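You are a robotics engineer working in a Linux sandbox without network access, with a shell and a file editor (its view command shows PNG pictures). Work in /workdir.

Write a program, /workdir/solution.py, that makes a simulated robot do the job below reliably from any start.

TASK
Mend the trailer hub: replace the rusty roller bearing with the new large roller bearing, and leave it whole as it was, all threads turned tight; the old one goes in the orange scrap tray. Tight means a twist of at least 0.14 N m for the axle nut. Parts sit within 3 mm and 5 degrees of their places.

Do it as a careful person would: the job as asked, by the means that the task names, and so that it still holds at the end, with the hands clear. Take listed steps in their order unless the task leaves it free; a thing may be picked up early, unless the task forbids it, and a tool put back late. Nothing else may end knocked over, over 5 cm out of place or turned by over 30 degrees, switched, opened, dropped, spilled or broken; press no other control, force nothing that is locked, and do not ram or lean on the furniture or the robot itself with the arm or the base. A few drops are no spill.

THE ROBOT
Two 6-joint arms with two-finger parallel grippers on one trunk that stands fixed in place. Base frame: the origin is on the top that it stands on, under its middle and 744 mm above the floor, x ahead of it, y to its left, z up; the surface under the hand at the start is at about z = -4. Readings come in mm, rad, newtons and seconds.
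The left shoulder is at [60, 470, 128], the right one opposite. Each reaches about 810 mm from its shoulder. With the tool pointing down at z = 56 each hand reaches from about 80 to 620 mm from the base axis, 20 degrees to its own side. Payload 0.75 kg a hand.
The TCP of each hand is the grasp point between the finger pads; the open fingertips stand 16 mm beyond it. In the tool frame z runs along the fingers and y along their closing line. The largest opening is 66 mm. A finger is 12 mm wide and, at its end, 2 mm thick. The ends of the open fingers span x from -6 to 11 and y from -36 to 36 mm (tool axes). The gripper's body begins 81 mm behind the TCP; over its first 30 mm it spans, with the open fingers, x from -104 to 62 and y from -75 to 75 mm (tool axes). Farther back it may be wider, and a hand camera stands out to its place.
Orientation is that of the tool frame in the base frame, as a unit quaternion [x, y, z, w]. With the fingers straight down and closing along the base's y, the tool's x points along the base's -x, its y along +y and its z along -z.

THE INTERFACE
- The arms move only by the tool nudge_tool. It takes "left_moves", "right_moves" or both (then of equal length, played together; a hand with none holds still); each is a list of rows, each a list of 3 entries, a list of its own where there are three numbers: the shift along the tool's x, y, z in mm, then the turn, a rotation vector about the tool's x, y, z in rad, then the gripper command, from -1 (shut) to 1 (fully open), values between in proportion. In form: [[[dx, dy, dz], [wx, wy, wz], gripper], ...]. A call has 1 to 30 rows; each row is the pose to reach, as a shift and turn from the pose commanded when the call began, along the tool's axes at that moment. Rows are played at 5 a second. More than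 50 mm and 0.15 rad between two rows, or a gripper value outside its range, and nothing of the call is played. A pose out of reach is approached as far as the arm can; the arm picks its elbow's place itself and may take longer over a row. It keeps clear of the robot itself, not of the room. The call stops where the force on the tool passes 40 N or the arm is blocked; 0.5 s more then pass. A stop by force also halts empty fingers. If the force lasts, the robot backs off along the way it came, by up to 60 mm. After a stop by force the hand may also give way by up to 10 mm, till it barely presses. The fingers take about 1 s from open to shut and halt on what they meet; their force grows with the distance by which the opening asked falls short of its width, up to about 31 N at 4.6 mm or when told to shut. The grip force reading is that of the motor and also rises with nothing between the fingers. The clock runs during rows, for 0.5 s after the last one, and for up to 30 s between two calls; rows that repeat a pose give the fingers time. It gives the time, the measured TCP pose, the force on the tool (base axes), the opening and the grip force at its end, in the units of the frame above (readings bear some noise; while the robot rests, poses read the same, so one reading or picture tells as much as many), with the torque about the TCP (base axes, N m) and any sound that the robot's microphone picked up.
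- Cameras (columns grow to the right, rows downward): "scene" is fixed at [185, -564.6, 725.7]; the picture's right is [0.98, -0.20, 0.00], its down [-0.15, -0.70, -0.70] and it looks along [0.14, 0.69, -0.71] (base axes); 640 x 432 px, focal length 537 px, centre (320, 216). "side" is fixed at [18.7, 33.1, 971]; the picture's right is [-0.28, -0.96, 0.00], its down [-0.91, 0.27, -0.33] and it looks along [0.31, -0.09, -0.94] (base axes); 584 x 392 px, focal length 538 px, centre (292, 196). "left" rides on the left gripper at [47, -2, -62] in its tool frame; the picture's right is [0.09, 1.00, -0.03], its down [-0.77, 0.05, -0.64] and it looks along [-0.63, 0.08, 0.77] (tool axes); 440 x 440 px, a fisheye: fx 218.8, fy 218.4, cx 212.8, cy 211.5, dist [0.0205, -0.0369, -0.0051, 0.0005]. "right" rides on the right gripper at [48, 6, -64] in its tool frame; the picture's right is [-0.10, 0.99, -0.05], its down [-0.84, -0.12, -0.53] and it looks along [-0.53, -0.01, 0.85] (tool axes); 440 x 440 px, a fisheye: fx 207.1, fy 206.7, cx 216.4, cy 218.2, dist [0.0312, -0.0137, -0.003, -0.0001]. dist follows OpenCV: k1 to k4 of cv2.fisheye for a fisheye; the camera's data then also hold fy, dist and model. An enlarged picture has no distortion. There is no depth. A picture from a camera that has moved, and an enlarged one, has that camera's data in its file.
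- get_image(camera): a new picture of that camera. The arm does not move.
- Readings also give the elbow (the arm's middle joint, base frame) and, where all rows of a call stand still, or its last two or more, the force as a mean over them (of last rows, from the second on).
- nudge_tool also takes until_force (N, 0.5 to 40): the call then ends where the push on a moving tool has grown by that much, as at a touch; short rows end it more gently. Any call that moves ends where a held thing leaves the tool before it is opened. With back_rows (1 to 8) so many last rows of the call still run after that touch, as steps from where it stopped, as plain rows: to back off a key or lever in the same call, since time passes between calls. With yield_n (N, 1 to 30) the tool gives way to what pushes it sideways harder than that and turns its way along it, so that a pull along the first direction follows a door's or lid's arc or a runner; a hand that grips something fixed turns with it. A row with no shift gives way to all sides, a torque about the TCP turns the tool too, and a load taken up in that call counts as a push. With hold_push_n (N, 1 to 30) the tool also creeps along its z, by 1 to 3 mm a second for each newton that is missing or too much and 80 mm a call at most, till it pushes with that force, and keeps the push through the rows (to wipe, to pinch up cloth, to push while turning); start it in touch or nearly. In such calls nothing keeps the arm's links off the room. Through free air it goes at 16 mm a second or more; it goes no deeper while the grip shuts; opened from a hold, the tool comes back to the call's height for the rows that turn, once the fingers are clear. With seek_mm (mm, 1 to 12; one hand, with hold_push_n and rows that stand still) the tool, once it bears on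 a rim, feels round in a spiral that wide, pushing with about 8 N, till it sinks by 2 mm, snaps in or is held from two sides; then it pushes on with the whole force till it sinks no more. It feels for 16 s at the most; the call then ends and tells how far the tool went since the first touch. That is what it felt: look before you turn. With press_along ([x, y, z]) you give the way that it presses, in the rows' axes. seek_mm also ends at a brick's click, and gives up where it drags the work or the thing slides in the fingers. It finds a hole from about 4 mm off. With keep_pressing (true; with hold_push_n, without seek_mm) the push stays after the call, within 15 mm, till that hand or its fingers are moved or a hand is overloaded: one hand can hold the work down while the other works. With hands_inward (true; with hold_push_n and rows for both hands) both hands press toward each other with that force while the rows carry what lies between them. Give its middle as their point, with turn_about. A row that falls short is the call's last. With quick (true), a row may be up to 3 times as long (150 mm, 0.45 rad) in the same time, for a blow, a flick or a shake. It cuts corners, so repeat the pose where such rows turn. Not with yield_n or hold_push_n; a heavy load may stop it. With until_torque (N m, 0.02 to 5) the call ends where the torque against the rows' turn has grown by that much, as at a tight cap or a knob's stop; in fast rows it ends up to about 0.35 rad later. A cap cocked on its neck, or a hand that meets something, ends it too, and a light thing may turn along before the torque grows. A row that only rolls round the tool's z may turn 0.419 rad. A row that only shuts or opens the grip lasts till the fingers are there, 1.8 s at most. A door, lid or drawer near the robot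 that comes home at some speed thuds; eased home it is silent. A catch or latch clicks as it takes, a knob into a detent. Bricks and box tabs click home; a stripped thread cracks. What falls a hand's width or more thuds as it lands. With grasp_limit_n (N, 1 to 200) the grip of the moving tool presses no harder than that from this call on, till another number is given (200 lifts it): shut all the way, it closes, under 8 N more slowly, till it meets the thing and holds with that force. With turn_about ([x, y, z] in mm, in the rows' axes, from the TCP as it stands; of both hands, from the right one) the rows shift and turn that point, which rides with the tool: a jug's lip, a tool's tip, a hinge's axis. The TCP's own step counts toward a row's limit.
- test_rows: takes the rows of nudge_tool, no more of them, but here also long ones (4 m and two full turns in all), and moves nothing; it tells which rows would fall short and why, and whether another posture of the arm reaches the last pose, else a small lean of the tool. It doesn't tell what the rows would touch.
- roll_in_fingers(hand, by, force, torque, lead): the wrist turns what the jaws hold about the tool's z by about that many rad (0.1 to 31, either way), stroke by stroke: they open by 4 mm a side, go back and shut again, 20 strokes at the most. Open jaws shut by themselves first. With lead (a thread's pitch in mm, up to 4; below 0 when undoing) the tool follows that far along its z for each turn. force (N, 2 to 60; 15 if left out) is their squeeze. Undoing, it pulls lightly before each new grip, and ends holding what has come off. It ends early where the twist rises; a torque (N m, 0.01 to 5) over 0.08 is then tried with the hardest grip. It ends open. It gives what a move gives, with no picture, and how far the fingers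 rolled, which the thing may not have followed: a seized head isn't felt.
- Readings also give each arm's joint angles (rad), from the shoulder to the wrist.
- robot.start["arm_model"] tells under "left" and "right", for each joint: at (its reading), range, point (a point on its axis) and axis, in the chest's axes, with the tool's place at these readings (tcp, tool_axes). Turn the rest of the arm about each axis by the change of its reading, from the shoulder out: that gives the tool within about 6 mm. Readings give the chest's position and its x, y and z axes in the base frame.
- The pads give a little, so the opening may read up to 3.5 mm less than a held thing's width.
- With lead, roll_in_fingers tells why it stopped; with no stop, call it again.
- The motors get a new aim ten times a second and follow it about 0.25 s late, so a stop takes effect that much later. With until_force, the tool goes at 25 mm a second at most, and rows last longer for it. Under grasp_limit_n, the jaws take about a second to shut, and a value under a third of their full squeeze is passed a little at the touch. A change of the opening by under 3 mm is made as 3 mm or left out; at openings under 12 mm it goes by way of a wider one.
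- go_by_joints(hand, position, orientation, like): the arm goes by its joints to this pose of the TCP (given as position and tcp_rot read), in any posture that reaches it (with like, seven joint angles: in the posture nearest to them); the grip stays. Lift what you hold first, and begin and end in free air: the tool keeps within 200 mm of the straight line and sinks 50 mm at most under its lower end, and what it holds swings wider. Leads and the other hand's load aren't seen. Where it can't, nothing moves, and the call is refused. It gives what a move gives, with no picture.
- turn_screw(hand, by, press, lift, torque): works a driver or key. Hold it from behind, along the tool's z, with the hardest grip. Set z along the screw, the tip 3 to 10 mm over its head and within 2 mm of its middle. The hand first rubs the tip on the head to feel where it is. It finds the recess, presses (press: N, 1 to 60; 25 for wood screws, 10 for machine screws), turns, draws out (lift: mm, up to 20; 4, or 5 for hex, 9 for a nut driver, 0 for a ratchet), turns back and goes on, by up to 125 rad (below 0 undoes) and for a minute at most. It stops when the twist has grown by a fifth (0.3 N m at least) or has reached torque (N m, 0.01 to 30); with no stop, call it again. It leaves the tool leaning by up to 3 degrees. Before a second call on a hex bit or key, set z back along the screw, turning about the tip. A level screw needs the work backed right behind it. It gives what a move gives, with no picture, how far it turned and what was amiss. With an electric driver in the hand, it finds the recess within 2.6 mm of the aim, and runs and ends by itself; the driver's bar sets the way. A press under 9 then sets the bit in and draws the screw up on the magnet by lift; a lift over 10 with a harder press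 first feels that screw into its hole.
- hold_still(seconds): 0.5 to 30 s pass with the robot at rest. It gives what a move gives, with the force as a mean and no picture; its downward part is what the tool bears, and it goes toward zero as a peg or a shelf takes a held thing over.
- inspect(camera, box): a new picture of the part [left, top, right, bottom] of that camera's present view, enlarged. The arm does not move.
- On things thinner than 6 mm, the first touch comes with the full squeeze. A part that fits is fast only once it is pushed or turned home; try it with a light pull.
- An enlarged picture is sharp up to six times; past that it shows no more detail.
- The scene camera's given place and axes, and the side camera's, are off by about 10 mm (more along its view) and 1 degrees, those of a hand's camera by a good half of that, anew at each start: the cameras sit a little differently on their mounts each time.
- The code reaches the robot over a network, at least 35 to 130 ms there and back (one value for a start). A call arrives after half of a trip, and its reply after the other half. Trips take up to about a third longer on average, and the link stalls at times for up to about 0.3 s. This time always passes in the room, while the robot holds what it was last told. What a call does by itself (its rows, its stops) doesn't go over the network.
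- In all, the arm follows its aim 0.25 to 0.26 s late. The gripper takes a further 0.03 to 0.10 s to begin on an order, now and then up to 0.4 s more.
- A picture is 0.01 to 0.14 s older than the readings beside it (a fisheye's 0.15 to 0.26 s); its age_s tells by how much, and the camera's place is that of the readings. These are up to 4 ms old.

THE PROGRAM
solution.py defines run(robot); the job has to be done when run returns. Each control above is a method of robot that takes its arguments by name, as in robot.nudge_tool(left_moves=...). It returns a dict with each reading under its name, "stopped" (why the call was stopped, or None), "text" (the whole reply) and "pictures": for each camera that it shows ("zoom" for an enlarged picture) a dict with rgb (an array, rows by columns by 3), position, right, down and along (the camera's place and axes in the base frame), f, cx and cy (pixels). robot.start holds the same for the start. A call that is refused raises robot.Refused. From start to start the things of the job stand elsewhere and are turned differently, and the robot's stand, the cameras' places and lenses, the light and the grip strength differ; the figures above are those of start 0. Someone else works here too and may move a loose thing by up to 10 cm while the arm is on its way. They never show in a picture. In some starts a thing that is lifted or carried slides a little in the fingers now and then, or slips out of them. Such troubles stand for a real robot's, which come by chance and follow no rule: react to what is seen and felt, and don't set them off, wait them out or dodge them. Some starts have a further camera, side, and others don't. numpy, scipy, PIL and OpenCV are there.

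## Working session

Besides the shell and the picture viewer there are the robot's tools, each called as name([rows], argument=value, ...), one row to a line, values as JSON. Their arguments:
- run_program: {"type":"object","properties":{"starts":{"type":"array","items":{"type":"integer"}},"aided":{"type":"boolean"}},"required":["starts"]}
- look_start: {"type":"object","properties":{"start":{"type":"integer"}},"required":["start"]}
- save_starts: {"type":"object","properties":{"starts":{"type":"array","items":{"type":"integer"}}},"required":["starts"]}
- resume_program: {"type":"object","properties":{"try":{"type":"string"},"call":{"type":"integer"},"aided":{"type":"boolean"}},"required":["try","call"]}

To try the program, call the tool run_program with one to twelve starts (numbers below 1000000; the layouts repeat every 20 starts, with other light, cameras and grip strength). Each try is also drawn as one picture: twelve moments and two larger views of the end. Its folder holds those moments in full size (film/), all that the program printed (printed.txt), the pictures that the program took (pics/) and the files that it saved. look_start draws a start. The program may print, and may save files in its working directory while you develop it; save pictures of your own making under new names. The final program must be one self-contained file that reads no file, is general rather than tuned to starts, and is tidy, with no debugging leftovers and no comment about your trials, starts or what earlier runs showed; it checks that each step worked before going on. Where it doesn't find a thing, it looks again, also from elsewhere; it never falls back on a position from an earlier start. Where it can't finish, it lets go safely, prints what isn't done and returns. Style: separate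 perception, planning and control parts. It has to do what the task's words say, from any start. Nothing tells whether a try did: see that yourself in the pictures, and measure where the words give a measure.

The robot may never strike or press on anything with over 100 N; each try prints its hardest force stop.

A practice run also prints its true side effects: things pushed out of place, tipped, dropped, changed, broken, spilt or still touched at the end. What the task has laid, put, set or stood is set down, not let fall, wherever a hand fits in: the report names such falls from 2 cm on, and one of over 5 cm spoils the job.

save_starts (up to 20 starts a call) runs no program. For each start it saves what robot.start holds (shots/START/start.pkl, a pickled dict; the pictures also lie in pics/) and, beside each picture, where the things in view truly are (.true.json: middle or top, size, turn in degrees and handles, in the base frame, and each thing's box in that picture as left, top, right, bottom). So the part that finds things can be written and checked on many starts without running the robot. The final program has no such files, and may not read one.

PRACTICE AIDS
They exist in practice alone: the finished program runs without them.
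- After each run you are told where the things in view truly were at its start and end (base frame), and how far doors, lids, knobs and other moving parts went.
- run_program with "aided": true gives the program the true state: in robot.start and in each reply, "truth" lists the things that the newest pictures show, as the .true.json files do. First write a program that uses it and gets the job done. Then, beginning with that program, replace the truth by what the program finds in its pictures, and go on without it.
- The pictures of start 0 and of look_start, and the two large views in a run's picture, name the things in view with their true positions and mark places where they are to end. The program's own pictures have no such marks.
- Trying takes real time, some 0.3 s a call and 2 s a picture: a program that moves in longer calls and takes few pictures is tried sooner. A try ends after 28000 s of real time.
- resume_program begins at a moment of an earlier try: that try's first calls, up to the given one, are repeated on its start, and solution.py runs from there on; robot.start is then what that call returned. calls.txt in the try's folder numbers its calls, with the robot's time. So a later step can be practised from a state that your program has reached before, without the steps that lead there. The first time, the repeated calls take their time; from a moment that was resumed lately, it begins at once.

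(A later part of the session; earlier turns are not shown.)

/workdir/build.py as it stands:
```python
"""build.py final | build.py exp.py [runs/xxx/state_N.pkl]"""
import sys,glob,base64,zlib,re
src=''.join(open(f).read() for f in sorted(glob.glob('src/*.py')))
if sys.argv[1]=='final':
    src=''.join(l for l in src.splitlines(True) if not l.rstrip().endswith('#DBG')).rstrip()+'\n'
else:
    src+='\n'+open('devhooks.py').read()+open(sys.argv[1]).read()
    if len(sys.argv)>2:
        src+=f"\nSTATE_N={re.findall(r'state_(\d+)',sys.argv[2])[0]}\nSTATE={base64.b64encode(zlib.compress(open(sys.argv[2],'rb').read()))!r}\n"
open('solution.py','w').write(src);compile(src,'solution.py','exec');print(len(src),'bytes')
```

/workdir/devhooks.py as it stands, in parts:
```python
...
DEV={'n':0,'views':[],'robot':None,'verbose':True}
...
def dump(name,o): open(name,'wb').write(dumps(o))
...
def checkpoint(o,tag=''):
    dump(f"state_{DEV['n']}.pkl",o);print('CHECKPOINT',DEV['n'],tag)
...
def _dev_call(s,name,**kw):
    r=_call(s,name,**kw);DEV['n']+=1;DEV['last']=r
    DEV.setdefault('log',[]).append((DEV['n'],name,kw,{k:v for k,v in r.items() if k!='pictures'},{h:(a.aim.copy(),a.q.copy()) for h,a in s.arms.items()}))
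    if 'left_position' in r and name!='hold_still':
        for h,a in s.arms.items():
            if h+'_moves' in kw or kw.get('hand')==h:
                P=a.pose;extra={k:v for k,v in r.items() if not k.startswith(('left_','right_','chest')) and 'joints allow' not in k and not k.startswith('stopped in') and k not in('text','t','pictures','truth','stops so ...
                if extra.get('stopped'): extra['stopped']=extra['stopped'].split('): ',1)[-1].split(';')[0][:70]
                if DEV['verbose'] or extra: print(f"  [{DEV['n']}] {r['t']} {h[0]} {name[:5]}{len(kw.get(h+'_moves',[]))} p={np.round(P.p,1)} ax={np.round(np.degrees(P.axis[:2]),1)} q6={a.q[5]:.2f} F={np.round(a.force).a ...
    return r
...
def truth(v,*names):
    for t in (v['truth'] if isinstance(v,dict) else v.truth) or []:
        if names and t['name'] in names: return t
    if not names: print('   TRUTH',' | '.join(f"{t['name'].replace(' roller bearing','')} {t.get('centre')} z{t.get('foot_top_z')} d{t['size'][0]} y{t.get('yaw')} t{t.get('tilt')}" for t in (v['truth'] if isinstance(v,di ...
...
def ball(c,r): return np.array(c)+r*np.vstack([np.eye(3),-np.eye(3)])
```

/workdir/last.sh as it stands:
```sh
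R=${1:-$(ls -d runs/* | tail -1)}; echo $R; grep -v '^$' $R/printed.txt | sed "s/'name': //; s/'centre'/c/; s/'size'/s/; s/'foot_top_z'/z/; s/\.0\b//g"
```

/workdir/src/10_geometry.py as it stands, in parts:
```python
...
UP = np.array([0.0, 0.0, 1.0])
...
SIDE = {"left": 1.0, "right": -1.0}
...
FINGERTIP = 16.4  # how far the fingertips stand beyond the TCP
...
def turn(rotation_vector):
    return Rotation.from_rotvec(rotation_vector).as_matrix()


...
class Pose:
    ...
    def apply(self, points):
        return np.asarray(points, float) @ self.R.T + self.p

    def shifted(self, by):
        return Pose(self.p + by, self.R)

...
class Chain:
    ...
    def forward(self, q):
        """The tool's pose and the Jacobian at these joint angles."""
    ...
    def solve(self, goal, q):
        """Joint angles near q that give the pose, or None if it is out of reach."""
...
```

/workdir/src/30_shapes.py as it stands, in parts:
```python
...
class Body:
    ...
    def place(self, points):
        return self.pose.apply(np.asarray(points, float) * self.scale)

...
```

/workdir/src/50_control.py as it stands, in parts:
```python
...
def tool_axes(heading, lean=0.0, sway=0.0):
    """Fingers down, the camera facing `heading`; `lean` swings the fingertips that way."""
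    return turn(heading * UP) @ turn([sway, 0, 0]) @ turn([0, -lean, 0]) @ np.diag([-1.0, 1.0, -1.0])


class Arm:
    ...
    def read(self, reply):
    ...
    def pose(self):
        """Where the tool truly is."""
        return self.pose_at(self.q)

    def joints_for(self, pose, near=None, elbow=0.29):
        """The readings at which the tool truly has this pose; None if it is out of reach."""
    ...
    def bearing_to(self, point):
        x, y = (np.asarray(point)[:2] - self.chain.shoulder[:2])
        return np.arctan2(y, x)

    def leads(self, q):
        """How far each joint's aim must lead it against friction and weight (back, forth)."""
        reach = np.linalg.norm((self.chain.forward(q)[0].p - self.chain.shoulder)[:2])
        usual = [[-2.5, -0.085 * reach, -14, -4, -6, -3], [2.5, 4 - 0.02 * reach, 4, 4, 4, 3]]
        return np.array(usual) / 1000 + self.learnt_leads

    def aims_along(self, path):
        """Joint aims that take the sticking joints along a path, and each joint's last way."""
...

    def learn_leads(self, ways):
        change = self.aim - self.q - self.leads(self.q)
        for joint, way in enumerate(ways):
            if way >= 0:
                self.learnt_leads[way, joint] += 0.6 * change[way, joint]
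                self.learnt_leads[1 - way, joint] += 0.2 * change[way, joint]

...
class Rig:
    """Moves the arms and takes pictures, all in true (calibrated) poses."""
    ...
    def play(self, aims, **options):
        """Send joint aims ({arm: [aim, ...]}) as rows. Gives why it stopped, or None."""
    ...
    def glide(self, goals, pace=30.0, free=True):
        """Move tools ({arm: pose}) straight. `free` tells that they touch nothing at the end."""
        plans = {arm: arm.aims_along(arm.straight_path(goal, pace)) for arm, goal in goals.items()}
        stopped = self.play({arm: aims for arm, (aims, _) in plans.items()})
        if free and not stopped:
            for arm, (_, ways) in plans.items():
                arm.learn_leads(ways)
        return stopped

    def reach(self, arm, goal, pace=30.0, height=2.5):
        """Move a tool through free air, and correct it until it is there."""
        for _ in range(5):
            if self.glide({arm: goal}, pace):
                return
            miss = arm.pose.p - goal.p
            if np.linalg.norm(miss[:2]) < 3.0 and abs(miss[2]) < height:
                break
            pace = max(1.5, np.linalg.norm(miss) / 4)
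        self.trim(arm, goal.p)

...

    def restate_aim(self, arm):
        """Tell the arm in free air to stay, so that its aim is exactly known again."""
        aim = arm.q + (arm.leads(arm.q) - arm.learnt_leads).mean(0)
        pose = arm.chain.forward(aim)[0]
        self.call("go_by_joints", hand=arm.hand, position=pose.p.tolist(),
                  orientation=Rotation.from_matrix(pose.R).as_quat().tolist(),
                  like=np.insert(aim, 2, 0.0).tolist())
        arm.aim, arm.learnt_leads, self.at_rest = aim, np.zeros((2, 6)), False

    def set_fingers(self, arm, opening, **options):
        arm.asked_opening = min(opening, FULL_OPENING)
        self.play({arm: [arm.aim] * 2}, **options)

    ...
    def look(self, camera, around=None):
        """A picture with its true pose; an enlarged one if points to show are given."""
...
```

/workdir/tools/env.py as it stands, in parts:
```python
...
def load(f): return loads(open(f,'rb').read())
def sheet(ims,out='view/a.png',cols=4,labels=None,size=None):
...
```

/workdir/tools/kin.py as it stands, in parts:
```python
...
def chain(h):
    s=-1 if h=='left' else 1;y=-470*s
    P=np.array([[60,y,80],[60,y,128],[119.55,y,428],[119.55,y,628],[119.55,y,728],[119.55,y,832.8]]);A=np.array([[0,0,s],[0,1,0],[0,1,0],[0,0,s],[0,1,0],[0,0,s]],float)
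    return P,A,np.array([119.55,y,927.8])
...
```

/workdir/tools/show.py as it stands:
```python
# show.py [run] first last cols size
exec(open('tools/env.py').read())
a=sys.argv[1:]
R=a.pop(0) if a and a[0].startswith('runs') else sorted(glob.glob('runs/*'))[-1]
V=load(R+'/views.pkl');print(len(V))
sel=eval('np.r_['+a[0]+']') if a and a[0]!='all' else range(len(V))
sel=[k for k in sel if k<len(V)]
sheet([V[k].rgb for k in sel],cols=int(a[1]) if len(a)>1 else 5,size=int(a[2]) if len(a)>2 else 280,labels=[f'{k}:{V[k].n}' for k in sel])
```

resume_program(try="012_start3", call=113, aided=true)

```text
start 3: the program ran to its end; ended at 288 s after 58 calls; force stops 0; side effects: hb cap is still touched; picture: runs/016_start3/film.png
truly, at the start (base frame, mm): large roller bearing middle [226.0, -174.0, 7.0], turned -15.0 degrees; trailer hub middle [332.0, -76.0, 71.0], turned -94.0 degrees; dust cap middle [332.0, -76.0, 118.0], turned -94.0 degrees; scrap top [312.0, 167.0, 3.0], turned -109.0 degrees; orange scrap tray middle [312.0, 167.0, 13.0], turned -109.0 degrees; trailer hub leaflet middle [511.0, -171.0, 124.0], turned -88.0 degrees; orange blade fuse middle [295.0, -464.0, 24.0], turned -90.0 degrees; green blade fuse middle [250.0, -464.0, 24.0], turned -90.0 degrees; blue blade fuse middle [339.0, -465.0, 24.0], turned -90.0 degrees; orange blade fuse middle [206.0, -464.0, 24.0], turned -90.0 degrees; fuse stand middle [272.0, -496.0, 9.0], turned -90.0 degrees; red blade fuse middle [294.0, -527.0, 24.0], turned -90.0 degrees; yellow blade fuse middle [250.0, -527.0, 24.0], turned -90.0 degrees; yellow blade fuse middle [339.0, -527.0, 24.0], turned -90.0 degrees; green blade fuse middle [205.0, -527.0, 24.0], turned -90.0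 degrees
truly, at the end (base frame, mm): large roller bearing middle [226.0, -174.0, 7.0], turned -15.0 degrees; trailer hub middle [332.0, -76.0, 71.0], turned -94.0 degrees; small roller bearing middle [332.0, -76.0, 101.0], turned -94.0 degrees; axle washer middle [332.0, -76.0, 112.0], turned -92.0 degrees; axle nut middle [332.0, -76.0, 132.0], turned 179.0 degrees; dust cap middle [332.0, -75.0, 183.0], turned -39.0 degrees; scrap top [312.0, 167.0, 3.0], turned -109.0 degrees; orange scrap tray middle [312.0, 167.0, 13.0], turned -109.0 degrees; trailer hub leaflet middle [511.0, -171.0, 124.0], turned -88.0 degrees; blue blade fuse middle [339.0, -465.0, 24.0], turned -90.0 degrees; orange blade fuse middle [295.0, -464.0, 24.0], turned -90.0 degrees; green blade fuse middle [250.0, -464.0, 24.0], turned -90.0 degrees; orange blade fuse middle [206.0, -464.0, 24.0], turned -90.0 degrees
```

```bash
cd /workdir && bash last.sh | sed 's/large [^|]*|//;s/trailer hub [^|]*|//' | grep -v nudge30; python3 tools/show.py all 5 280
```

```text
runs/016_start3
  [114] 144.9 r nudge3 p=[333.9 -76.6 133.2] ax=[ 0.1 -0.3] q6=0.01 F=[6 7 1] Tz=-0.02 w=66 g=0 
  [115] 149.6 r nudge20 p=[334.  -78.  133.5] ax=[ 0.2 -0. ] q6=2.70 F=[ 4  5 -1] Tz=0 w=66 g=0.1 
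  [116] 151.2 r nudge2 p=[333.4 -77.6 133.6] ax=[0.  0.1] q6=2.71 F=[1 3 0] Tz=-0.11 w=49.4 g=33.1 
  [118] 160.3 r nudge9 p=[332.9 -77.1 136.3] ax=[0.1 0.1] q6=-2.70 F=[ 1  2 -2] Tz=-0.02 w=49.4 g=33.1 
  [119] 161.9 r nudge5 p=[333.1 -77.  136.7] ax=[-0.2 -0.5] q6=-2.70 F=[-5 -5 -8] Tz=0.02 w=49.4 g=33 
   TRUTH   small [332,-76,101] z[92,110] d37 y-94 t0 | dust cap [332,-76,120] z[103,138] d51 y-143 t0
  [121] 162.9 r nudge1 p=[332.9 -77.3 136.6] ax=[-0.2 -0.1] q6=-2.70 F=[4 7 2] Tz=-0.07 w=49.4 g=33.1 
  [122] 164.2 r nudge2 p=[332.9 -77.1 136.6] ax=[-0.2  0.1] q6=-2.70 F=[3 4 0] Tz=-0.02 w=62.4 g=0.1 
  [124] 173.3 r nudge9 p=[332.8 -78.1 136.7] ax=[-0.   0.2] q6=2.70 F=[ 2  1 -1] Tz=-0.02 w=62.4 g=0 
  [125] 175 r nudge2 p=[333.1 -78.5 136.8] ax=[0.  0.2] q6=2.71 F=[5 5 0] Tz=0.03 w=48.2 g=32.5 
  [127] 184.1 r nudge9 p=[332.3 -77.6 138.6] ax=[-0.1  0.3] q6=-2.70 F=[ 1  1 -2] Tz=-0.04 w=48.2 g=33.2 
  [128] 185.8 r nudge5 p=[332.6 -77.5 139.1] ax=[-0.4 -0.6] q6=-2.70 F=[-5 -9 -8] Tz=0.04 w=48.2 g=33.1 
   TRUTH   small [332,-76,101] z[92,110] d37 y-94 t0 | dust cap [332,-76,122] z[105,140] d51 y166 t0
  [130] 186.7 r nudge1 p=[332.3 -77.6 139. ] ax=[-0.1 -0.1] q6=-2.70 F=[4 5 1] Tz=-0.01 w=48.2 g=33.4 
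  [131] 188 r nudge2 p=[332.9 -76.8 140.3] ax=[0.3 0.4] q6=-2.70 F=[6 8 2] Tz=0.03 w=62.4 g=0.1 
  [133] 197.2 r nudge9 p=[331.2 -76.9 139.7] ax=[0.2 0.1] q6=2.70 F=[2 2 0] Tz=0.04 w=62.4 g=0.2 
  [134] 198.9 r nudge2 p=[333.1 -78.  139.4] ax=[0.4 0.1] q6=2.71 F=[4 3 0] Tz=0.01 w=49.4 g=33.2 
  [136] 208.2 r nudge9 p=[332.9 -77.  141.5] ax=[0.4 0.3] q6=-2.70 F=[ 1  1 -3] Tz=-0.01 w=49 g=31.2 
  [137] 209.8 r nudge5 p=[333.2 -77.  141.7] ax=[-0.3 -0.5] q6=-2.71 F=[-4 -7 -2] Tz=-0.02 w=49 g=32 
   TRUTH   small [332,-76,101] z[92,110] d37 y-94 t0 | dust cap [332,-76,124] z[107,142] d51 y111 t0
  [139] 210.8 r nudge1 p=[333.3 -77.2 141.5] ax=[-0.  -0.1] q6=-2.71 F=[ 5 10  2] Tz=-0.02 w=49 g=31.4 
  [140] 212.1 r nudge2 p=[332.8 -77.4 142.1] ax=[-0.1  0.1] q6=-2.71 F=[5 7 2] Tz=-0.01 w=61.9 g=0 
  [142] 221.2 r nudge9 p=[333.2 -77.7 142.6] ax=[-0.   0.4] q6=2.70 F=[ 0  0 -3] Tz=0.05 w=61.9 g=0.1 
  [143] 222.9 r nudge2 p=[333.4 -78.1 142.5] ax=[-0.   0.3] q6=2.71 F=[4 4 1] Tz=0 w=49.9 g=33 
  [145] 232 r nudge9 p=[332.7 -77.4 144.3] ax=[0.  0.3] q6=-2.70 F=[ 0  0 -4] Tz=-0.07 w=49.9 g=33.7 
  [146] 233.7 r nudge5 p=[333.  -76.9 144.7] ax=[-0.5 -0.8] q6=-2.69 F=[ -6 -10  -9] Tz=-0.01 w=49.9 g=33 
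   TRUTH   small [332,-76,101] z[92,110] d37 y-94 t0 | dust cap [332,-76,126] z[109,144] d51 y60 t0
  [148] 234.6 r nudge1 p=[332.9 -77.3 144.3] ax=[ 0.1 -0.1] q6=-2.69 F=[6 7 1] Tz=-0.03 w=49.9 g=33.2 
  [149] 235.9 r nudge2 p=[332.7 -77.2 144.5] ax=[ 0.1 -0.1] q6=-2.69 F=[5 6 2] Tz=0 w=61.9 g=0 
  [151] 245.2 r nudge9 p=[331.9 -77.2 145.5] ax=[0.3 0.1] q6=2.71 F=[ 2  0 -2] Tz=0.03 w=61.9 g=0.1 
  [152] 246.6 r nudge2 p=[333.4 -78.  145.8] ax=[0.4 0.2] q6=2.71 F=[1 2 0] Tz=0.01 w=49 g=33.5 
  [154] 255.8 r nudge9 p=[332.4 -77.3 147.6] ax=[0.4 0.2] q6=-2.69 F=[ 0 -2 -8] Tz=-0.03 w=49 g=33.3 
  [155] 257.4 r nudge5 p=[333.  -77.2 148.5] ax=[-0.1 -0.7] q6=-2.70 F=[-5 -6 -5] Tz=-0.02 w=49 g=32.5 
   TRUTH   small [332,-76,101] z[92,110] d37 y-94 t0 | axle washer [332,-76,112] z[110,115] d40 y-94 t0 | dust cap [332,-76,128] z[110,147] d51 y12 t2
  [157] 258.8 r nudge3 p=[333.1 -77.  148.9] ax=[ 0.1 -0. ] q6=-2.70 F=[5 8 1] Tz=-0.02 w=49 g=32.5 
  [158] 260 r nudge2 p=[332.9 -76.8 148.8] ax=[0.1 0.1] q6=-2.70 F=[4 6 1] Tz=0 w=61.9 g=0 
  [160] 269.1 r nudge9 p=[333.7 -77.2 148.8] ax=[0.1 0.3] q6=2.70 F=[5 7 2] Tz=-0.01 w=61.9 g=0.1 
  [161] 270.9 r nudge2 p=[333.6 -77.1 148.8] ax=[0.2 0.3] q6=2.71 F=[5 6 2] Tz=-0.03 w=49.2 g=32.7 
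  [163] 280 r nudge9 p=[333.2 -76.1 153.3] ax=[0.1 0.6] q6=-2.70 F=[ 2  2 -2] Tz=0.03 w=49.2 g=32.9 
  [164] 281.6 r nudge5 p=[333.4 -75.9 160.4] ax=[0.  0.1] q6=-2.70 F=[-4 -7 -3] Tz=0.01 w=49.2 g=32.7 
   TRUTH   small [332,-76,101] z[92,110] d37 y-94 t0 | axle washer [332,-76,112] z[110,115] d40 y-92 t0 | dust cap [333,-75,140] z[121,159] d51 y-39 t3
CHECKPOINT 165 
  [166] 284.6 r nudge11 p=[333.  -75.  203.6] ax=[0.2 0.1] q6=-2.69 F=[-5 -8 -5] Tz=-0.03 w=49.2 g=33.2 
   TRUTH   axle washer [332,-76,112] z[110,115] d40 y-92 t0 | axle nut [332,-76,132] z[126,138] d27 y179 t0 | dust cap [332,-75,183] z[164,203] d51 y-39 t3
CHECKPOINT 167 
  [168] 286.4 l nudge5 p=[311.3  39.5  89.1] ax=[ 13.3 -46.3] q6=-2.22 F=[-2  2  1] Tz=0.1 w=66 g=0 
   TRUTH   dust cap [332,-75,183] z[164,203] d51 y-39 t3
   TRUTH   small [332,-76,101] z[92,110] d37 y-94 t0 | axle washer [332,-76,112] z[110,115] d40 y-92 t0 | axle nut [332,-76,132] z[126,138] d27 y179 t0 | dust cap [332,-75,183] z[164,203] d51 y-39 t3
..........
9
```

View /workdir/view/a.png

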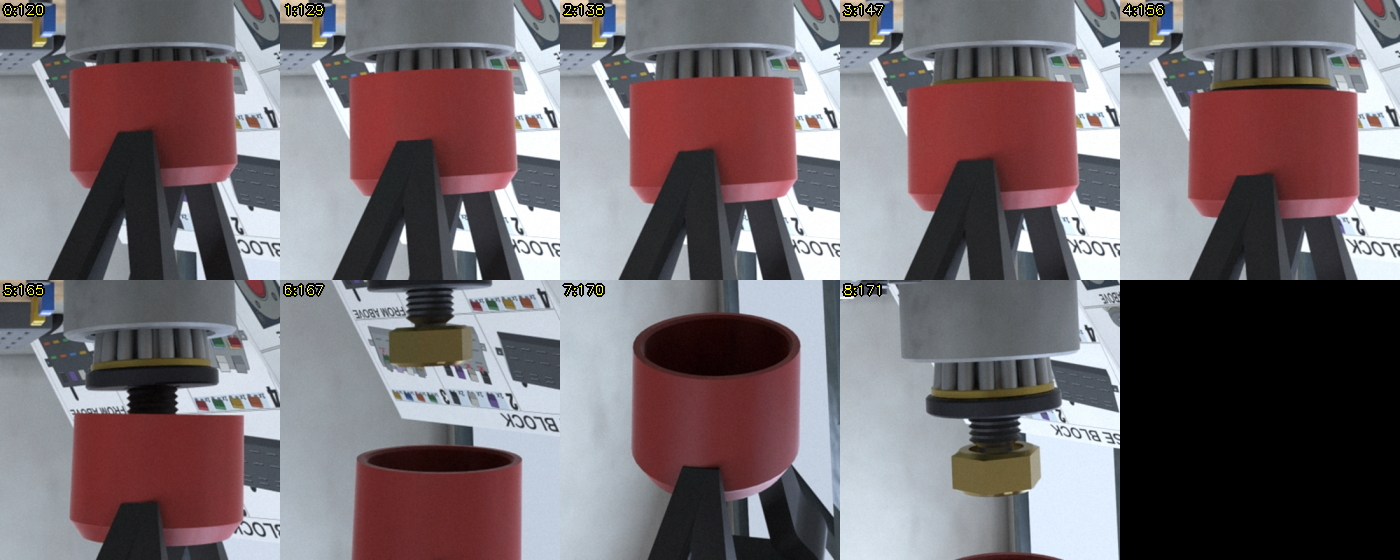

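```bash
cd /workdir && cat > exp.py <<'E'
KP=np.array([43,265,227,78,37,10.4])
def experiment(robot,rig):
    A=rig.arms[HAND]
    hd=A.bearing_to(c);R=tool_axes(hd)
    def at(p,z,x=2.5): return Pose(np.r_[p[:2],z+FINGERTIP]-R[:,0]*x,R)
    def see():
        rig.at_rest=True;v=rig.look(HAND,ball(c+[0,0,115],32));truth(v)
    rig.reach(A,at(c,140));rig.glide({A:at(c,114)},4);checkpoint(rig)
    rig.set_fingers(A,0);see()
    z0=A.pose.p[2]
    aim0=A.aim.copy();J=A.chain.forward(A.q+A.offsets)[1]
    per=J[2]/1000/np.array([43,350,250,78,37,10.4])
    for F in (10,20,30,40,50,60):
        if rig.play({A:[A.aim+(aim0+per*F-A.aim)*k for k in (.4,.8,1)]}): break
        see()
        if A.pose.p[2]>z0+12: break
HAND='left';c=np.array([374.1,107,0])
E
python3 build.py exp.py runs/006_start1/state_99.pkl
```

```text
41857 bytes
```

resume_program(try="006_start1", call=99, aided=true)

```text
start 1: the program ran to its end; ended at 126 s after 13 calls; force stops 1, the hardest at 40 N; side effects: hb cap is still touched; picture: runs/017_start1/film.png
truly, at the start (base frame, mm): large roller bearing middle [334.0, -152.0, 4.0], turned 0.0 degrees; trailer hub middle [372.0, 106.0, 66.0], turned -97.0 degrees; dust cap middle [372.0, 106.0, 111.0], turned -97.0 degrees; scrap top [409.0, 323.0, 0.0], turned -84.0 degrees; orange scrap tray middle [409.0, 323.0, 10.0], turned -84.0 degrees; orange blade fuse middle [199.0, -275.0, 21.0], turned -110.0 degrees; green blade fuse middle [241.0, -290.0, 21.0], turned -110.0 degrees; orange blade fuse middle [283.0, -305.0, 21.0], turned -110.0 degrees; blue blade fuse middle [325.0, -320.0, 21.0], turned -110.0 degrees; trailer hub leaflet middle [591.0, 67.0, 125.0], turned -96.0 degrees; fuse stand middle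 [251.0, -327.0, 6.0], turned -110.0 degrees; green blade fuse middle [178.0, -334.0, 21.0], turned -110.0 degrees; yellow blade fuse middle [220.0, -349.0, 21.0], turned -110.0 degrees; red blade fuse middle [262.0, -364.0, 21.0], turned -110.0 degrees; yellow blade fuse middle [304.0, -379.0, 21.0], turned -110.0 degrees
truly, at the end (base frame, mm): large roller bearing middle [334.0, -152.0, 4.0], turned 0.0 degrees; trailer hub middle [372.0, 106.0, 66.0], turned -97.0 degrees; dust cap middle [372.0, 106.0, 111.0], turned -95.0 degrees; scrap top [409.0, 323.0, 0.0], turned -84.0 degrees; green blade fuse middle [178.0, -334.0, 21.0], turned -110.0 degrees; yellow blade fuse middle [220.0, -349.0, 21.0], turned -110.0 degrees; orange blade fuse middle [199.0, -275.0, 21.0], turned -110.0 degrees; green blade fuse middle [241.0, -290.0, 21.0], turned -110.0 degrees; red blade fuse middle [262.0, -364.0, 21.0], turned -110.0 degrees; trailer hub leaflet middle [591.0, 67.0, 125.0], turned -96.0 degrees; orange blade fuse middle [283.0, -305.0, 21.0], turned -110.0 degrees; fuse stand middle [251.0, -327.0, 6.0], turned -110.0 degrees; yellow blade fuse middle [304.0, -379.0, 21.0], turned -110.0 degrees; blue blade fuse middle [325.0, -320.0, 21.0], turned -110.0 degrees; orange scrap tray middle [409.0, 323.0, 10.0], turned -84.0 degrees; fuse block leaflet middle [499.0, -601.0, 125.0], turned -106.0 degrees
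```

```bash
cd /workdir && bash last.sh | sed 's/large [^|]*|//;s/trailer hub [^|]*|//'; sed -i "s/^HAND=.*/HAND='right';c=np.array([343.9,-10,0])/" exp.py; python3 build.py exp.py runs/006_start5/state_112.pkl
```

```text
runs/017_start1
  [100] 116.2 l nudge1 p=[375.8 105.2 157.4] ax=[-0.1 -0.1] q6=-0.05 F=[ 1 -2  2] Tz=0.02 w=66.1 g=0.1 
  [101] 118.6 l nudge9 p=[376.5 105.9 131. ] ax=[ 0.2 -0.1] q6=-0.04 F=[1 0 3] Tz=-0.03 w=66.1 g=0 
CHECKPOINT 101 
  [102] 120 l nudge2 p=[376.  105.3 130.4] ax=[ 0.1 -0.2] q6=-0.05 F=[ 3 -2  2] Tz=-0.05 w=47 g=33 
   TRUTH   dust cap [372,106,111] z[94,128] d49 y-97 t0
  [104] 121.2 l nudge3 p=[375.9 105.2 130.4] ax=[ 0.1 -0.2] q6=-0.05 F=[-6  8 -6] Tz=-0.03 w=46.7 g=32.6 
   TRUTH   dust cap [372,106,111] z[94,128] d49 y-96 t0
  [106] 122.4 l nudge3 p=[376.  105.2 130.4] ax=[ 0.  -0.1] q6=-0.05 F=[ -5   6 -13] Tz=-0.01 w=46.7 g=32.6 
   TRUTH   dust cap [372,106,111] z[94,128] d49 y-96 t0
  [108] 123.6 l nudge3 p=[376.  105.  130.6] ax=[-0.  -0.1] q6=-0.05 F=[ -8   7 -16] Tz=0 w=47 g=32.8 
   TRUTH   dust cap [372,106,111] z[94,128] d49 y-96 t0
  [110] 124.9 l nudge3 p=[376.1 104.9 130.9] ax=[0.1 0.1] q6=-0.04 F=[-10  13 -34] Tz=-0.05 w=46.7 g=31.8 
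   TRUTH   dust cap [372,106,111] z[95,128] d49 y-95 t0
  [112] 126 l nudge3 p=[376.1 104.9 131. ] ax=[0.1 0.1] q6=-0.04 F=[ 1 -3  1] Tz=-0.04 w=46.7 g=31.8 {'stopped': 'the force on the tool passed its limit at 40 N (the readings are from '}
..........
41863 bytes
```

resume_program(try="006_start5", call=112, aided=true)

```text
start 5: the program ran to its end; ended at 150 s after 17 calls; force stops 0; side effects: hb cap is still touched; picture: runs/018_start5/film.png
truly, at the start (base frame, mm): large roller bearing middle [241.0, -108.0, 6.0], turned 22.0 degrees; trailer hub middle [341.0, -11.0, 69.0], turned -87.0 degrees; dust cap middle [341.0, -11.0, 116.0], turned -87.0 degrees; scrap top [327.0, 224.0, 2.0], turned -55.0 degrees; orange scrap tray middle [327.0, 224.0, 12.0], turned -55.0 degrees; trailer hub leaflet middle [576.0, 71.0, 121.0], turned -80.0 degrees; orange blade fuse middle [265.0, -361.0, 21.0], turned -132.0 degrees; green blade fuse middle [296.0, -389.0, 21.0], turned -132.0 degrees; green blade fuse middle [226.0, -405.0, 21.0], turned -132.0 degrees; orange blade fuse middle [327.0, -417.0, 21.0], turned -132.0 degrees; yellow blade fuse middle [257.0, -433.0, 21.0], turned -132.0 degrees; fuse stand middle [292.0, -425.0, 7.0], turned -132.0 degrees; blue blade fuse middle [358.0, -444.0, 21.0], turned -132.0 degrees; red blade fuse middle [288.0, -460.0, 21.0], turned -132.0 degrees
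truly, at the end (base frame, mm): large roller bearing middle [241.0, -108.0, 6.0], turned 22.0 degrees; trailer hub middle [341.0, -11.0, 69.0], turned -87.0 degrees; small roller bearing middle [341.0, -11.0, 99.0], turned -87.0 degrees; axle washer middle [341.0, -11.0, 110.0], turned -87.0 degrees; dust cap middle [343.0, -8.0, 136.0], turned -87.0 degrees; scrap top [327.0, 224.0, 2.0], turned -55.0 degrees; trailer hub leaflet middle [576.0, 71.0, 121.0], turned -80.0 degrees; orange scrap tray middle [327.0, 224.0, 12.0], turned -55.0 degrees; orange blade fuse middle [265.0, -361.0, 21.0], turned -132.0 degrees; green blade fuse middle [296.0, -389.0, 21.0], turned -132.0 degrees; orange blade fuse middle [327.0, -417.0, 21.0], turned -132.0 degrees; green blade fuse middle [226.0, -405.0, 21.0], turned -132.0 degrees; fuse stand middle [292.0, -425.0, 7.0], turned -132.0 degrees
```

```bash
cd /workdir && bash last.sh | sed 's/large [^|]*|//;s/trailer hub [^|]*|//'
```

```text
runs/018_start5
  [113] 130.8 r nudge3 p=[344.1  -6.9 152. ] ax=[-0.7 -0.5] q6=-0.03 F=[ 0 -1  1] Tz=-0.01 w=66.1 g=0.1 
  [114] 132.6 r nudge6 p=[345.   -9.  153.9] ax=[-0.4 -0.2] q6=-0.02 F=[ 8 11  4] Tz=0.03 w=66.1 g=0 
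  [115] 134 r nudge4 p=[347.   -6.5 164.3] ax=[0.8 1.2] q6=-0.02 F=[-1 -3 -5] Tz=-0.04 w=66.1 g=0.1 
  [116] 136 r nudge7 p=[343.9  -9.7 153.7] ax=[-0.2 -0.2] q6=-0.03 F=[-2 -4 -1] Tz=-0.03 w=66.1 g=0 
  [117] 137.6 r nudge5 p=[345.3  -7.1 158.1] ax=[0.1 0.3] q6=-0.02 F=[ -6 -10  -4] Tz=0.03 w=66.1 g=0.1 
  [118] 138.8 r nudge3 p=[345.1  -7.4 158.5] ax=[0.  0.2] q6=-0.02 F=[ -6 -10  -4] Tz=0.04 w=66.1 g=0.1 
  [119] 139.9 r nudge3 p=[345.3  -7.  158.6] ax=[0.1 0.3] q6=-0.02 F=[-1 -2  1] Tz=0.02 w=66.1 g=0.2 
  [120] 141.1 r nudge3 p=[345.8  -7.3 158.6] ax=[0.3 0.2] q6=-0.02 F=[-1  0  0] Tz=-0.02 w=66.1 g=0.1 
  [121] 142.3 r nudge3 p=[344.8  -8.1 158.8] ax=[-0.1 -0.3] q6=-0.02 F=[-6 -8 -2] Tz=0.04 w=66.1 g=0.1 
  [122] 143.5 r nudge3 p=[346.1  -6.1 157.9] ax=[0.2 0.2] q6=-0.02 F=[3 4 3] Tz=-0.03 w=66.1 g=0.1 
  [123] 145.9 r nudge9 p=[347.3  -7.6 134.8] ax=[0.4 0.4] q6=-0.02 F=[4 6 0] Tz=0 w=66.1 g=0 
CHECKPOINT 123 
  [124] 147.2 r nudge2 p=[346.7  -7.3 134.7] ax=[0.3 0.4] q6=-0.02 F=[2 6 0] Tz=-0.04 w=49.3 g=32.7 
   TRUTH   dust cap [341,-11,116] z[99,133] d51 y-87 t0
  [126] 148.5 r nudge3 p=[346.7  -7.2 134.9] ax=[0.3 0.5] q6=-0.02 F=[ 1  4 -3] Tz=-0.07 w=49.3 g=33.3 
   TRUTH   dust cap [341,-11,116] z[99,133] d51 y-87 t0
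  [128] 149.8 r nudge3 p=[348.2  -5.5 155.2] ax=[1.7 2.8] q6=-0.02 F=[2 7 0] Tz=-0.01 w=49.3 g=33 {'heard': 'pop'}
   TRUTH   small [341,-11,99] z[90,108] d37 y-87 t0 | axle washer [341,-11,110] z[108,113] d40 y-87 t0 | dust cap [343,-8,136] z[118,155] d51 y-87 t3
..........
```

```bash
cd /workdir && grep -h nudge30 runs/016_start3/printed.txt; python3 - <<'E'
exec(open('tools/env.py').read())
V=load('runs/016_start3/views.pkl')
g=lambda im,gam:(255*(im/255.)**gam).astype(np.uint8)
sheet([g(V[7].rgb,0.35),g(V[8].rgb,0.5),g(V[6].rgb,0.5)],cols=3)
E
```

```text
  [117] 157.9 r nudge30 p=[333.  -76.5 135.9] ax=[0.1 0.4] q6=-1.45 F=[ 0  2 -4] Tz=-0.03 w=49.4 g=32.3 {'heard': 'pop'}
  [123] 170.8 r nudge30 p=[332.9 -78.4 136.7] ax=[-0.   0.1] q6=1.45 F=[ 2  1 -1] Tz=-0.01 w=62.4 g=0.0 
  [126] 181.7 r nudge30 p=[332.5 -76.  138.4] ax=[-0.   0.7] q6=-1.44 F=[ 1  3 -5] Tz=-0.02 w=48.2 g=32.7 
  [132] 194.7 r nudge30 p=[332.2 -77.  139.8] ax=[0.2 0.3] q6=1.46 F=[ 1  2 -2] Tz=0.04 w=62.4 g=0.0 
  [135] 205.6 r nudge30 p=[332.7 -76.3 140.8] ax=[0.5 0.4] q6=-1.45 F=[  3   5 -12] Tz=-0.03 w=49.2 g=32.5 
  [141] 218.7 r nudge30 p=[333.2 -77.6 142.5] ax=[0.  0.4] q6=1.45 F=[ 2  2 -1] Tz=-0.03 w=61.9 g=0.0 
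  [144] 229.6 r nudge30 p=[332.9 -76.4 144. ] ax=[-0.1  0.7] q6=-1.45 F=[ 2  3 -2] Tz=-0.03 w=49.9 g=32.7 
  [150] 242.6 r nudge30 p=[331.5 -77.1 145.6] ax=[0.2 0.2] q6=1.46 F=[3 4 0] Tz=0.01 w=61.9 g=0.0 
  [153] 253.3 r nudge30 p=[332.2 -76.3 147.2] ax=[0.5 0.4] q6=-1.44 F=[ 0  0 -8] Tz=-0.02 w=49.0 g=33.0 
  [159] 266.7 r nudge30 p=[333.6 -77.  148.8] ax=[0.1 0.4] q6=1.46 F=[4 4 1] Tz=-0.02 w=61.9 g=0.0 
  [162] 277.5 r nudge30 p=[333.4 -75.8 152.1] ax=[0.1 0.7] q6=-1.45 F=[ 2  3 -1] Tz=-0.05 w=49.2 g=32.7 
```

View /workdir/view/a.png

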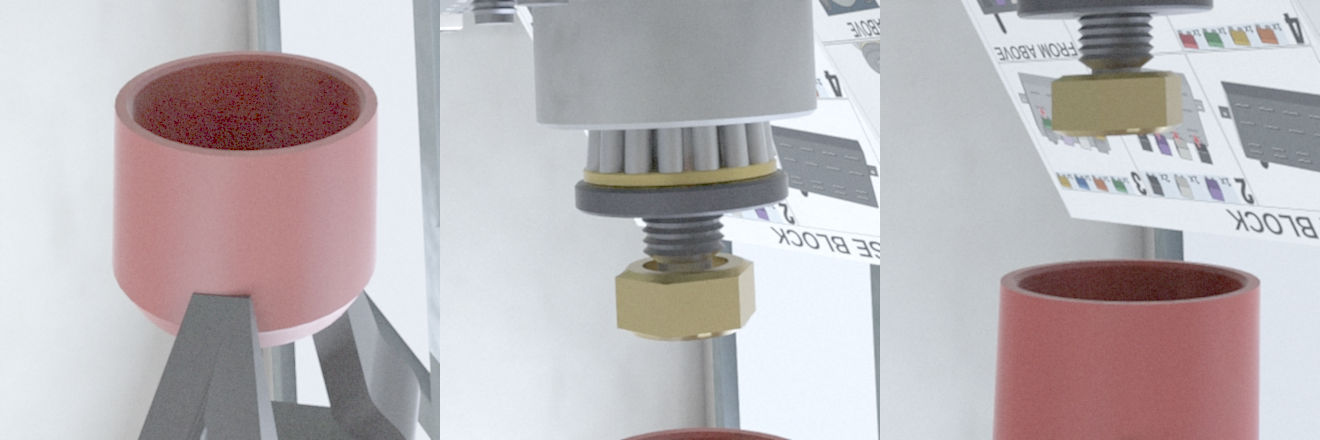

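```bash
cd /workdir && cat > exp.py <<'E'
def experiment(robot,rig):
    DEV['verbose']=False
    arms=list(rig.arms.values())
    for A in arms: rig.restate_aim(A)
    rig.glide({A:Pose([330,SIDE[A.hand]*110,175],tool_axes(-SIDE[A.hand]*0.3)) for A in arms})
    D=[]
    def go(d,n=1):
        rig.play({A:[A.aim+d*(k+1)/n for k in range(n)] for A in arms});D.append([[A.aim.copy(),A.q.copy()] for A in arms])
    u=np.array([1,3,1.5,1,1,1])*1e-3
    for k in range(3): go(0*u)
    for s,n in ((-1,22),(0,3),(1,30),(0,3),(-1,22)):
        for k in range(n): go(s*u)
    rng=np.random.default_rng(0)
    for k in range(50): go(rng.normal(0,10,6)*u*[1,.6,1,1,1,1]-0.2*(D[-1][0][0]-D[0][0][0]),3)
    dump('D.pkl',np.array(D))
E
python3 build.py exp.py runs/006_start5/state_112.pkl
```

```text
41831 bytes
```

resume_program(try="006_start5", call=112)

```text
start 5: the program ran to its end; ended at 259 s after 136 calls; force stops 0; side effects: none; picture: runs/019_start5/film.png
truly, at the start (base frame, mm): large roller bearing middle [241.0, -108.0, 6.0], turned 22.0 degrees; trailer hub middle [341.0, -11.0, 69.0], turned -87.0 degrees; dust cap middle [341.0, -11.0, 116.0], turned -87.0 degrees; scrap top [327.0, 224.0, 2.0], turned -55.0 degrees; orange scrap tray middle [327.0, 224.0, 12.0], turned -55.0 degrees; trailer hub leaflet middle [576.0, 71.0, 121.0], turned -80.0 degrees; orange blade fuse middle [265.0, -361.0, 21.0], turned -132.0 degrees; green blade fuse middle [296.0, -389.0, 21.0], turned -132.0 degrees; green blade fuse middle [226.0, -405.0, 21.0], turned -132.0 degrees; orange blade fuse middle [327.0, -417.0, 21.0], turned -132.0 degrees; yellow blade fuse middle [257.0, -433.0, 21.0], turned -132.0 degrees; fuse stand middle [292.0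, -425.0, 7.0], turned -132.0 degrees; blue blade fuse middle [358.0, -444.0, 21.0], turned -132.0 degrees; red blade fuse middle [288.0, -460.0, 21.0], turned -132.0 degrees
truly, at the end (base frame, mm): large roller bearing middle [241.0, -108.0, 6.0], turned 22.0 degrees; trailer hub middle [341.0, -11.0, 69.0], turned -87.0 degrees; dust cap middle [341.0, -11.0, 116.0], turned -87.0 degrees; scrap top [327.0, 224.0, 2.0], turned -55.0 degrees; orange scrap tray middle [327.0, 224.0, 12.0], turned -55.0 degrees; trailer hub leaflet middle [576.0, 71.0, 121.0], turned -80.0 degrees; orange blade fuse middle [265.0, -361.0, 21.0], turned -132.0 degrees; green blade fuse middle [296.0, -389.0, 21.0], turned -132.0 degrees; orange blade fuse middle [327.0, -417.0, 21.0], turned -132.0 degrees; green blade fuse middle [226.0, -405.0, 21.0], turned -132.0 degrees; fuse stand middle [292.0, -425.0, 7.0], turned -132.0 degrees; yellow blade fuse middle [257.0, -433.0, 21.0], turned -132.0 degrees; blue blade fuse middle [358.0, -444.0, 21.0], turned -132.0 degrees; red blade fuse middle [288.0, -460.0, 21.0], turned -132.0 degrees; yellow blade fuse middle [319.0, -488.0, 21.0], turned -132.0 degrees
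```

```bash
cd /workdir && bash last.sh; cat > tools/plot.py <<'E'
def plots(rows,cols,series,out='view/a.png',w=440,h=210):
    M=np.full((rows*h,cols*w,3),255,np.uint8)
    for k,(title,ss) in enumerate(series):
        im=M[k//cols*h:,k%cols*w:][:h,:w];X=np.concatenate([s[0] for s in ss]);Y=np.concatenate([s[1] for s in ss])
        f=lambda x,y:np.c_[8+(x-X.min())/(np.ptp(X)+1e-9)*(w-16),h-8-(y-Y.min())/(np.ptp(Y)+1e-9)*(h-28)].astype(np.int32)
        for s,c in zip(ss,[(255,0,0),(0,0,255),(0,150,0),(0,0,0)]):
            P=f(*s[:2])
            if len(s)<3: cv2.polylines(im,[P],False,c,1,cv2.LINE_AA)
            for p in P: cv2.circle(im,tuple(map(int,p)),1,c,-1)
        cv2.putText(im,f'{title} x {X.min():.1f}..{X.max():.1f} y {Y.min():.1f}..{Y.max():.1f}',(4,13),0,.42,(0,0,0),1);cv2.rectangle(im,(0,0),(w-1,h-1),(150,)*3)
    cv2.imwrite(out,M)
E
python3 - <<'E'
exec(open('tools/env.py').read());exec(open('tools/plot.py').read())
D=load(sorted(glob.glob('runs/*'))[-1]+'/D.pkl')*1000;D=D-D[0,:,1][None,:,None]
n=83;t=np.arange(n)
plots(4,3,[(f'{a} j{j}',[(t,D[:n,a,0,j]),(t,D[:n,a,1,j])]) for a in (0,1) for j in range(6)])
for a in (0,1):
  for j in range(6):
    dq=np.diff(D[n-1:,a,1,j]);e=(D[n:,a,0,j]-D[n:,a,1,j])
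    print(a,j,'back %.1f+-%.1f forth %.1f+-%.1f stuck %.1f..%.1f'%(e[dq<-2].mean(),e[dq<-2].std(),e[dq>2].mean(),e[dq>2].std(),e[abs(dq)<1].min(initial=99),e[abs(dq)<1].max(initial=-99)))
E
```

```text
runs/019_start5
..........
0 0 back -1.3+-1.7 forth 4.6+-1.5 stuck -2.6..6.2
0 1 back -39.3+-6.5 forth -9.6+-8.4 stuck -40.5..-5.5
0 2 back -8.8+-3.3 forth 1.6+-4.0 stuck -14.6..0.1
0 3 back -1.2+-1.8 forth 1.8+-2.6 stuck -4.9..3.7
0 4 back -3.6+-3.6 forth 1.0+-2.6 stuck -5.1..6.7
0 5 back 0.0+-2.6 forth 2.2+-2.5 stuck 1.9..8.4
1 0 back -2.4+-1.8 forth 4.0+-1.4 stuck -2.2..3.2
1 1 back -39.6+-4.4 forth -2.0+-2.9 stuck -35.2..-8.2
1 2 back -14.4+-4.4 forth -4.8+-3.5 stuck -18.6..5.6
1 3 back -2.3+-1.9 forth 2.0+-2.1 stuck -5.5..1.6
1 4 back -0.2+-3.3 forth 3.6+-4.5 stuck -4.7..4.8
1 5 back -1.3+-3.0 forth 4.3+-3.0 stuck -5.1..9.0
```

View /workdir/view/a.png

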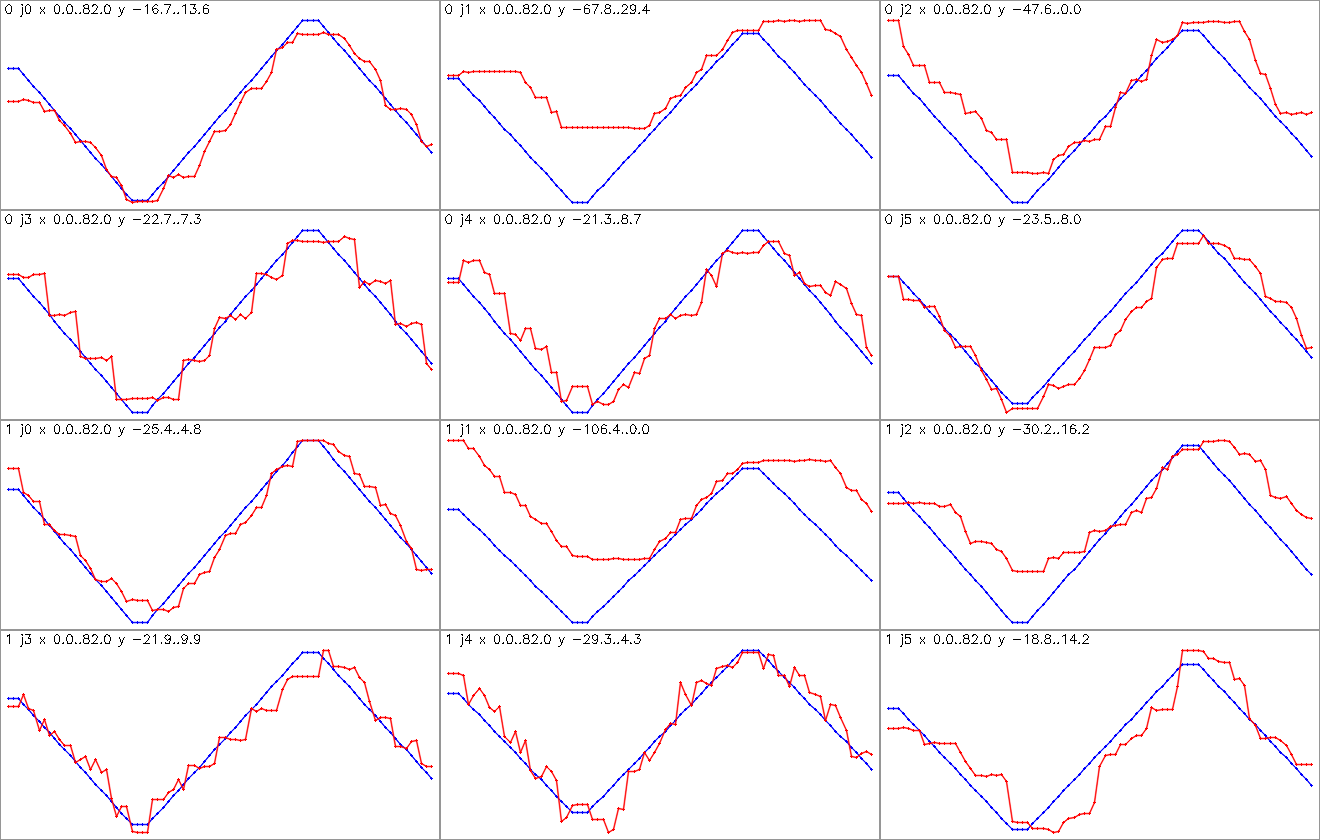

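```bash
cd /workdir && python3 - <<'E'
s=open('src/50_control.py').read()
a=s.index('    def reach(self, arm');b=s.index('    def restate_aim')
s=s[:a]+'''    def reach(self, arm, goal, pace=30.0, point=np.zeros(3), within=0.7, height=1.5):
        """Move a tool through free air, and correct it until its point is in place."""
        if not self.glide({arm: goal}, pace):
            self.trim(arm, goal.apply(point), point, within, height)

    def trim(self, arm, place, point=np.zeros(3), within=0.5, height=1.0, tries=14):
        """Edge a point of the tool to a place by the three joints that take the finest steps."""
        for _ in range(tries):
            tool = arm.pose
            miss = place - tool.apply(point)
            if np.linalg.norm(miss[:2]) < within and abs(miss[2]) < height:
                return True
            jacobian = arm.chain.forward(arm.q + arm.offsets)[1]
            rates = jacobian[:3] + np.cross(jacobian[3:].T, tool.R @ point).T
            step = np.zeros(6)
            if abs(miss[2]) < height:
                step[[0, 4]] = np.linalg.solve(rates[:2, [0, 4]], miss[:2])
            else:
                step[[0, 2, 4]] = np.linalg.solve(rates[:, [0, 2, 4]], miss)
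            step *= np.abs(step) * np.linalg.norm(rates, axis=0) > within / 2
            step *= min(0.7, 0.03 / (np.abs(step).max() + 1e-9))
            leads = arm.leads(arm.q)
            taut = arm.q + leads.mean(0) + 0.25 * np.sign(step) * np.ptp(leads, axis=0)
            aim = np.where((taut - arm.aim) * step > 0, taut, arm.aim) + step
            if self.play({arm: [aim]}):
                break
        return False

'''+s[b:]
s=s.replace("[[-2.5, -0.085 * reach, -14, -4, -6, -3], [2.5, 4 - 0.02 * reach, 4, 4, 4, 3]]","[[-2.5, -0.085 * reach, -13, -2, -3, -2], [2.5, 4 - 0.02 * reach, 0, 2, 3, 2]]")
s=s.replace('''                self.learnt_leads[way, joint] += 0.6 * change[way, joint]
                self.learnt_leads[1 - way, joint] += 0.2 * change[way, joint]''','''                self.learnt_leads[way, joint] += 0.3 * change[way, joint]
                self.learnt_leads[1 - way, joint] += 0.15 * change[way, joint]''')
s=s.replace('''    def learn_leads(self, ways):
        change = self.aim - self.q - self.leads(self.q)
        for joint, way in enumerate(ways):
            if way >= 0:''','''    def learn_leads(self, ways, before):
        change = self.aim - self.q - self.leads(self.q)
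        for joint, way in enumerate(ways):
            if way >= 0 and abs(self.q[joint] - before[joint]) > 0.004:''')
s=s.replace('''        stopped = self.play({arm: aims for arm, (aims, _) in plans.items()})''','''        before = {arm: arm.q for arm in goals}
        stopped = self.play({arm: aims for arm, (aims, _) in plans.items()})''').replace("arm.learn_leads(ways)","arm.learn_leads(ways, before[arm])")
open('src/50_control.py','w').write(s)
s=open('devhooks.py').read()
s=s.replace("if DEV['verbose'] or extra:","if (DEV['verbose'] and not DEV.get('trim')) or extra:")
s+='''
_trim=Rig.trim
def _dev_trim(s,arm,place,point=np.zeros(3),*a,**k):
    n=DEV['n'];DEV['trim']=1;r=_trim(s,arm,place,point,*a,**k);DEV['trim']=0
    if DEV['verbose'] and DEV['n']>n: print(f"     trim {DEV['n']-n} miss",np.round(arm.pose.apply(point)-place,1))
    return r
Rig.trim=_dev_trim
'''
open('devhooks.py','w').write(s)
E
cat > exph.py <<'E'
class H:
    def __init__(s,rig,hand,c):
        s.rig=rig;s.A=rig.arms[hand];s.c=np.array(c,float);s.hd=s.A.bearing_to(c);s.hand=hand
    def at(s,z,yaw=0,p=None,x=2.5,lean=0):
        p=s.c if p is None else p;R=turn(yaw*UP)@tool_axes(s.A.bearing_to(p),lean)
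        return Pose(np.r_[p[:2],z]-R@[x,0,FINGERTIP],R)
    def see(s,z=115,r=32,p=None):
        v=s.rig.look(s.hand,ball((s.c if p is None else np.r_[p[:2],0])+[0,0,z],r));truth(v);return v
    def pull(s,Fs=(10,20,28,36)):
        A=s.A;z0=A.pose.p[2];aim0=A.aim.copy();J=A.chain.forward(A.q+A.offsets)[1]
        per=J[2]/1000/np.array([43,350,250,78,37,10.4])
        for F in Fs:
            if s.rig.play({A:[A.aim+(aim0+per*F-A.aim)*k for k in (.4,.8,1)]}): break
            if A.pose.p[2]>z0+6: return True
        s.rig.play({A:[(A.aim+aim0)/2,aim0]})
    def roll(s,to,rise=0,step=0.14,**kw):
        A=s.A;n=int(np.ceil(abs(to-A.q[5])/step));P=A.pose
        q1=A.joints_for(P.shifted(rise*UP));q1[5]=to
        return s.rig.play({A:A.aims_along([A.q+(q1-A.q)*k/n for k in range(1,n+1)])[0]},**kw)
E
cat exph.py - > exp.py <<'E'
def experiment(robot,rig):
    h=H(rig,'right',[343.9,-10,0]);A=h.A
    rig.restate_aim(A)
    rig.reach(A,h.at(140));rig.reach(A,h.at(116),4)
    rig.set_fingers(A,0)
    h.pull()
    rig.reach(A,h.at(160),8);h.see();checkpoint(rig)
    for yaw in (0,-10,-20,-30,-40,-50):
        print('YAW',yaw);y=np.radians(yaw)
        rig.reach(A,h.at(152,y),8)
        rig.glide({A:h.at(112,y)},5,free=False)
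        rig.glide({A:h.at(100,y)},3,free=False);h.see()
        rig.glide({A:h.at(A.pose.p[2]-FINGERTIP+.7,y)},3,free=False)
        if not h.pull(): break
        rig.glide({A:h.at(160,y)},8);h.see()
E
python3 build.py exp.py runs/006_start5/state_112.pkl
```

```text
43516 bytes
```

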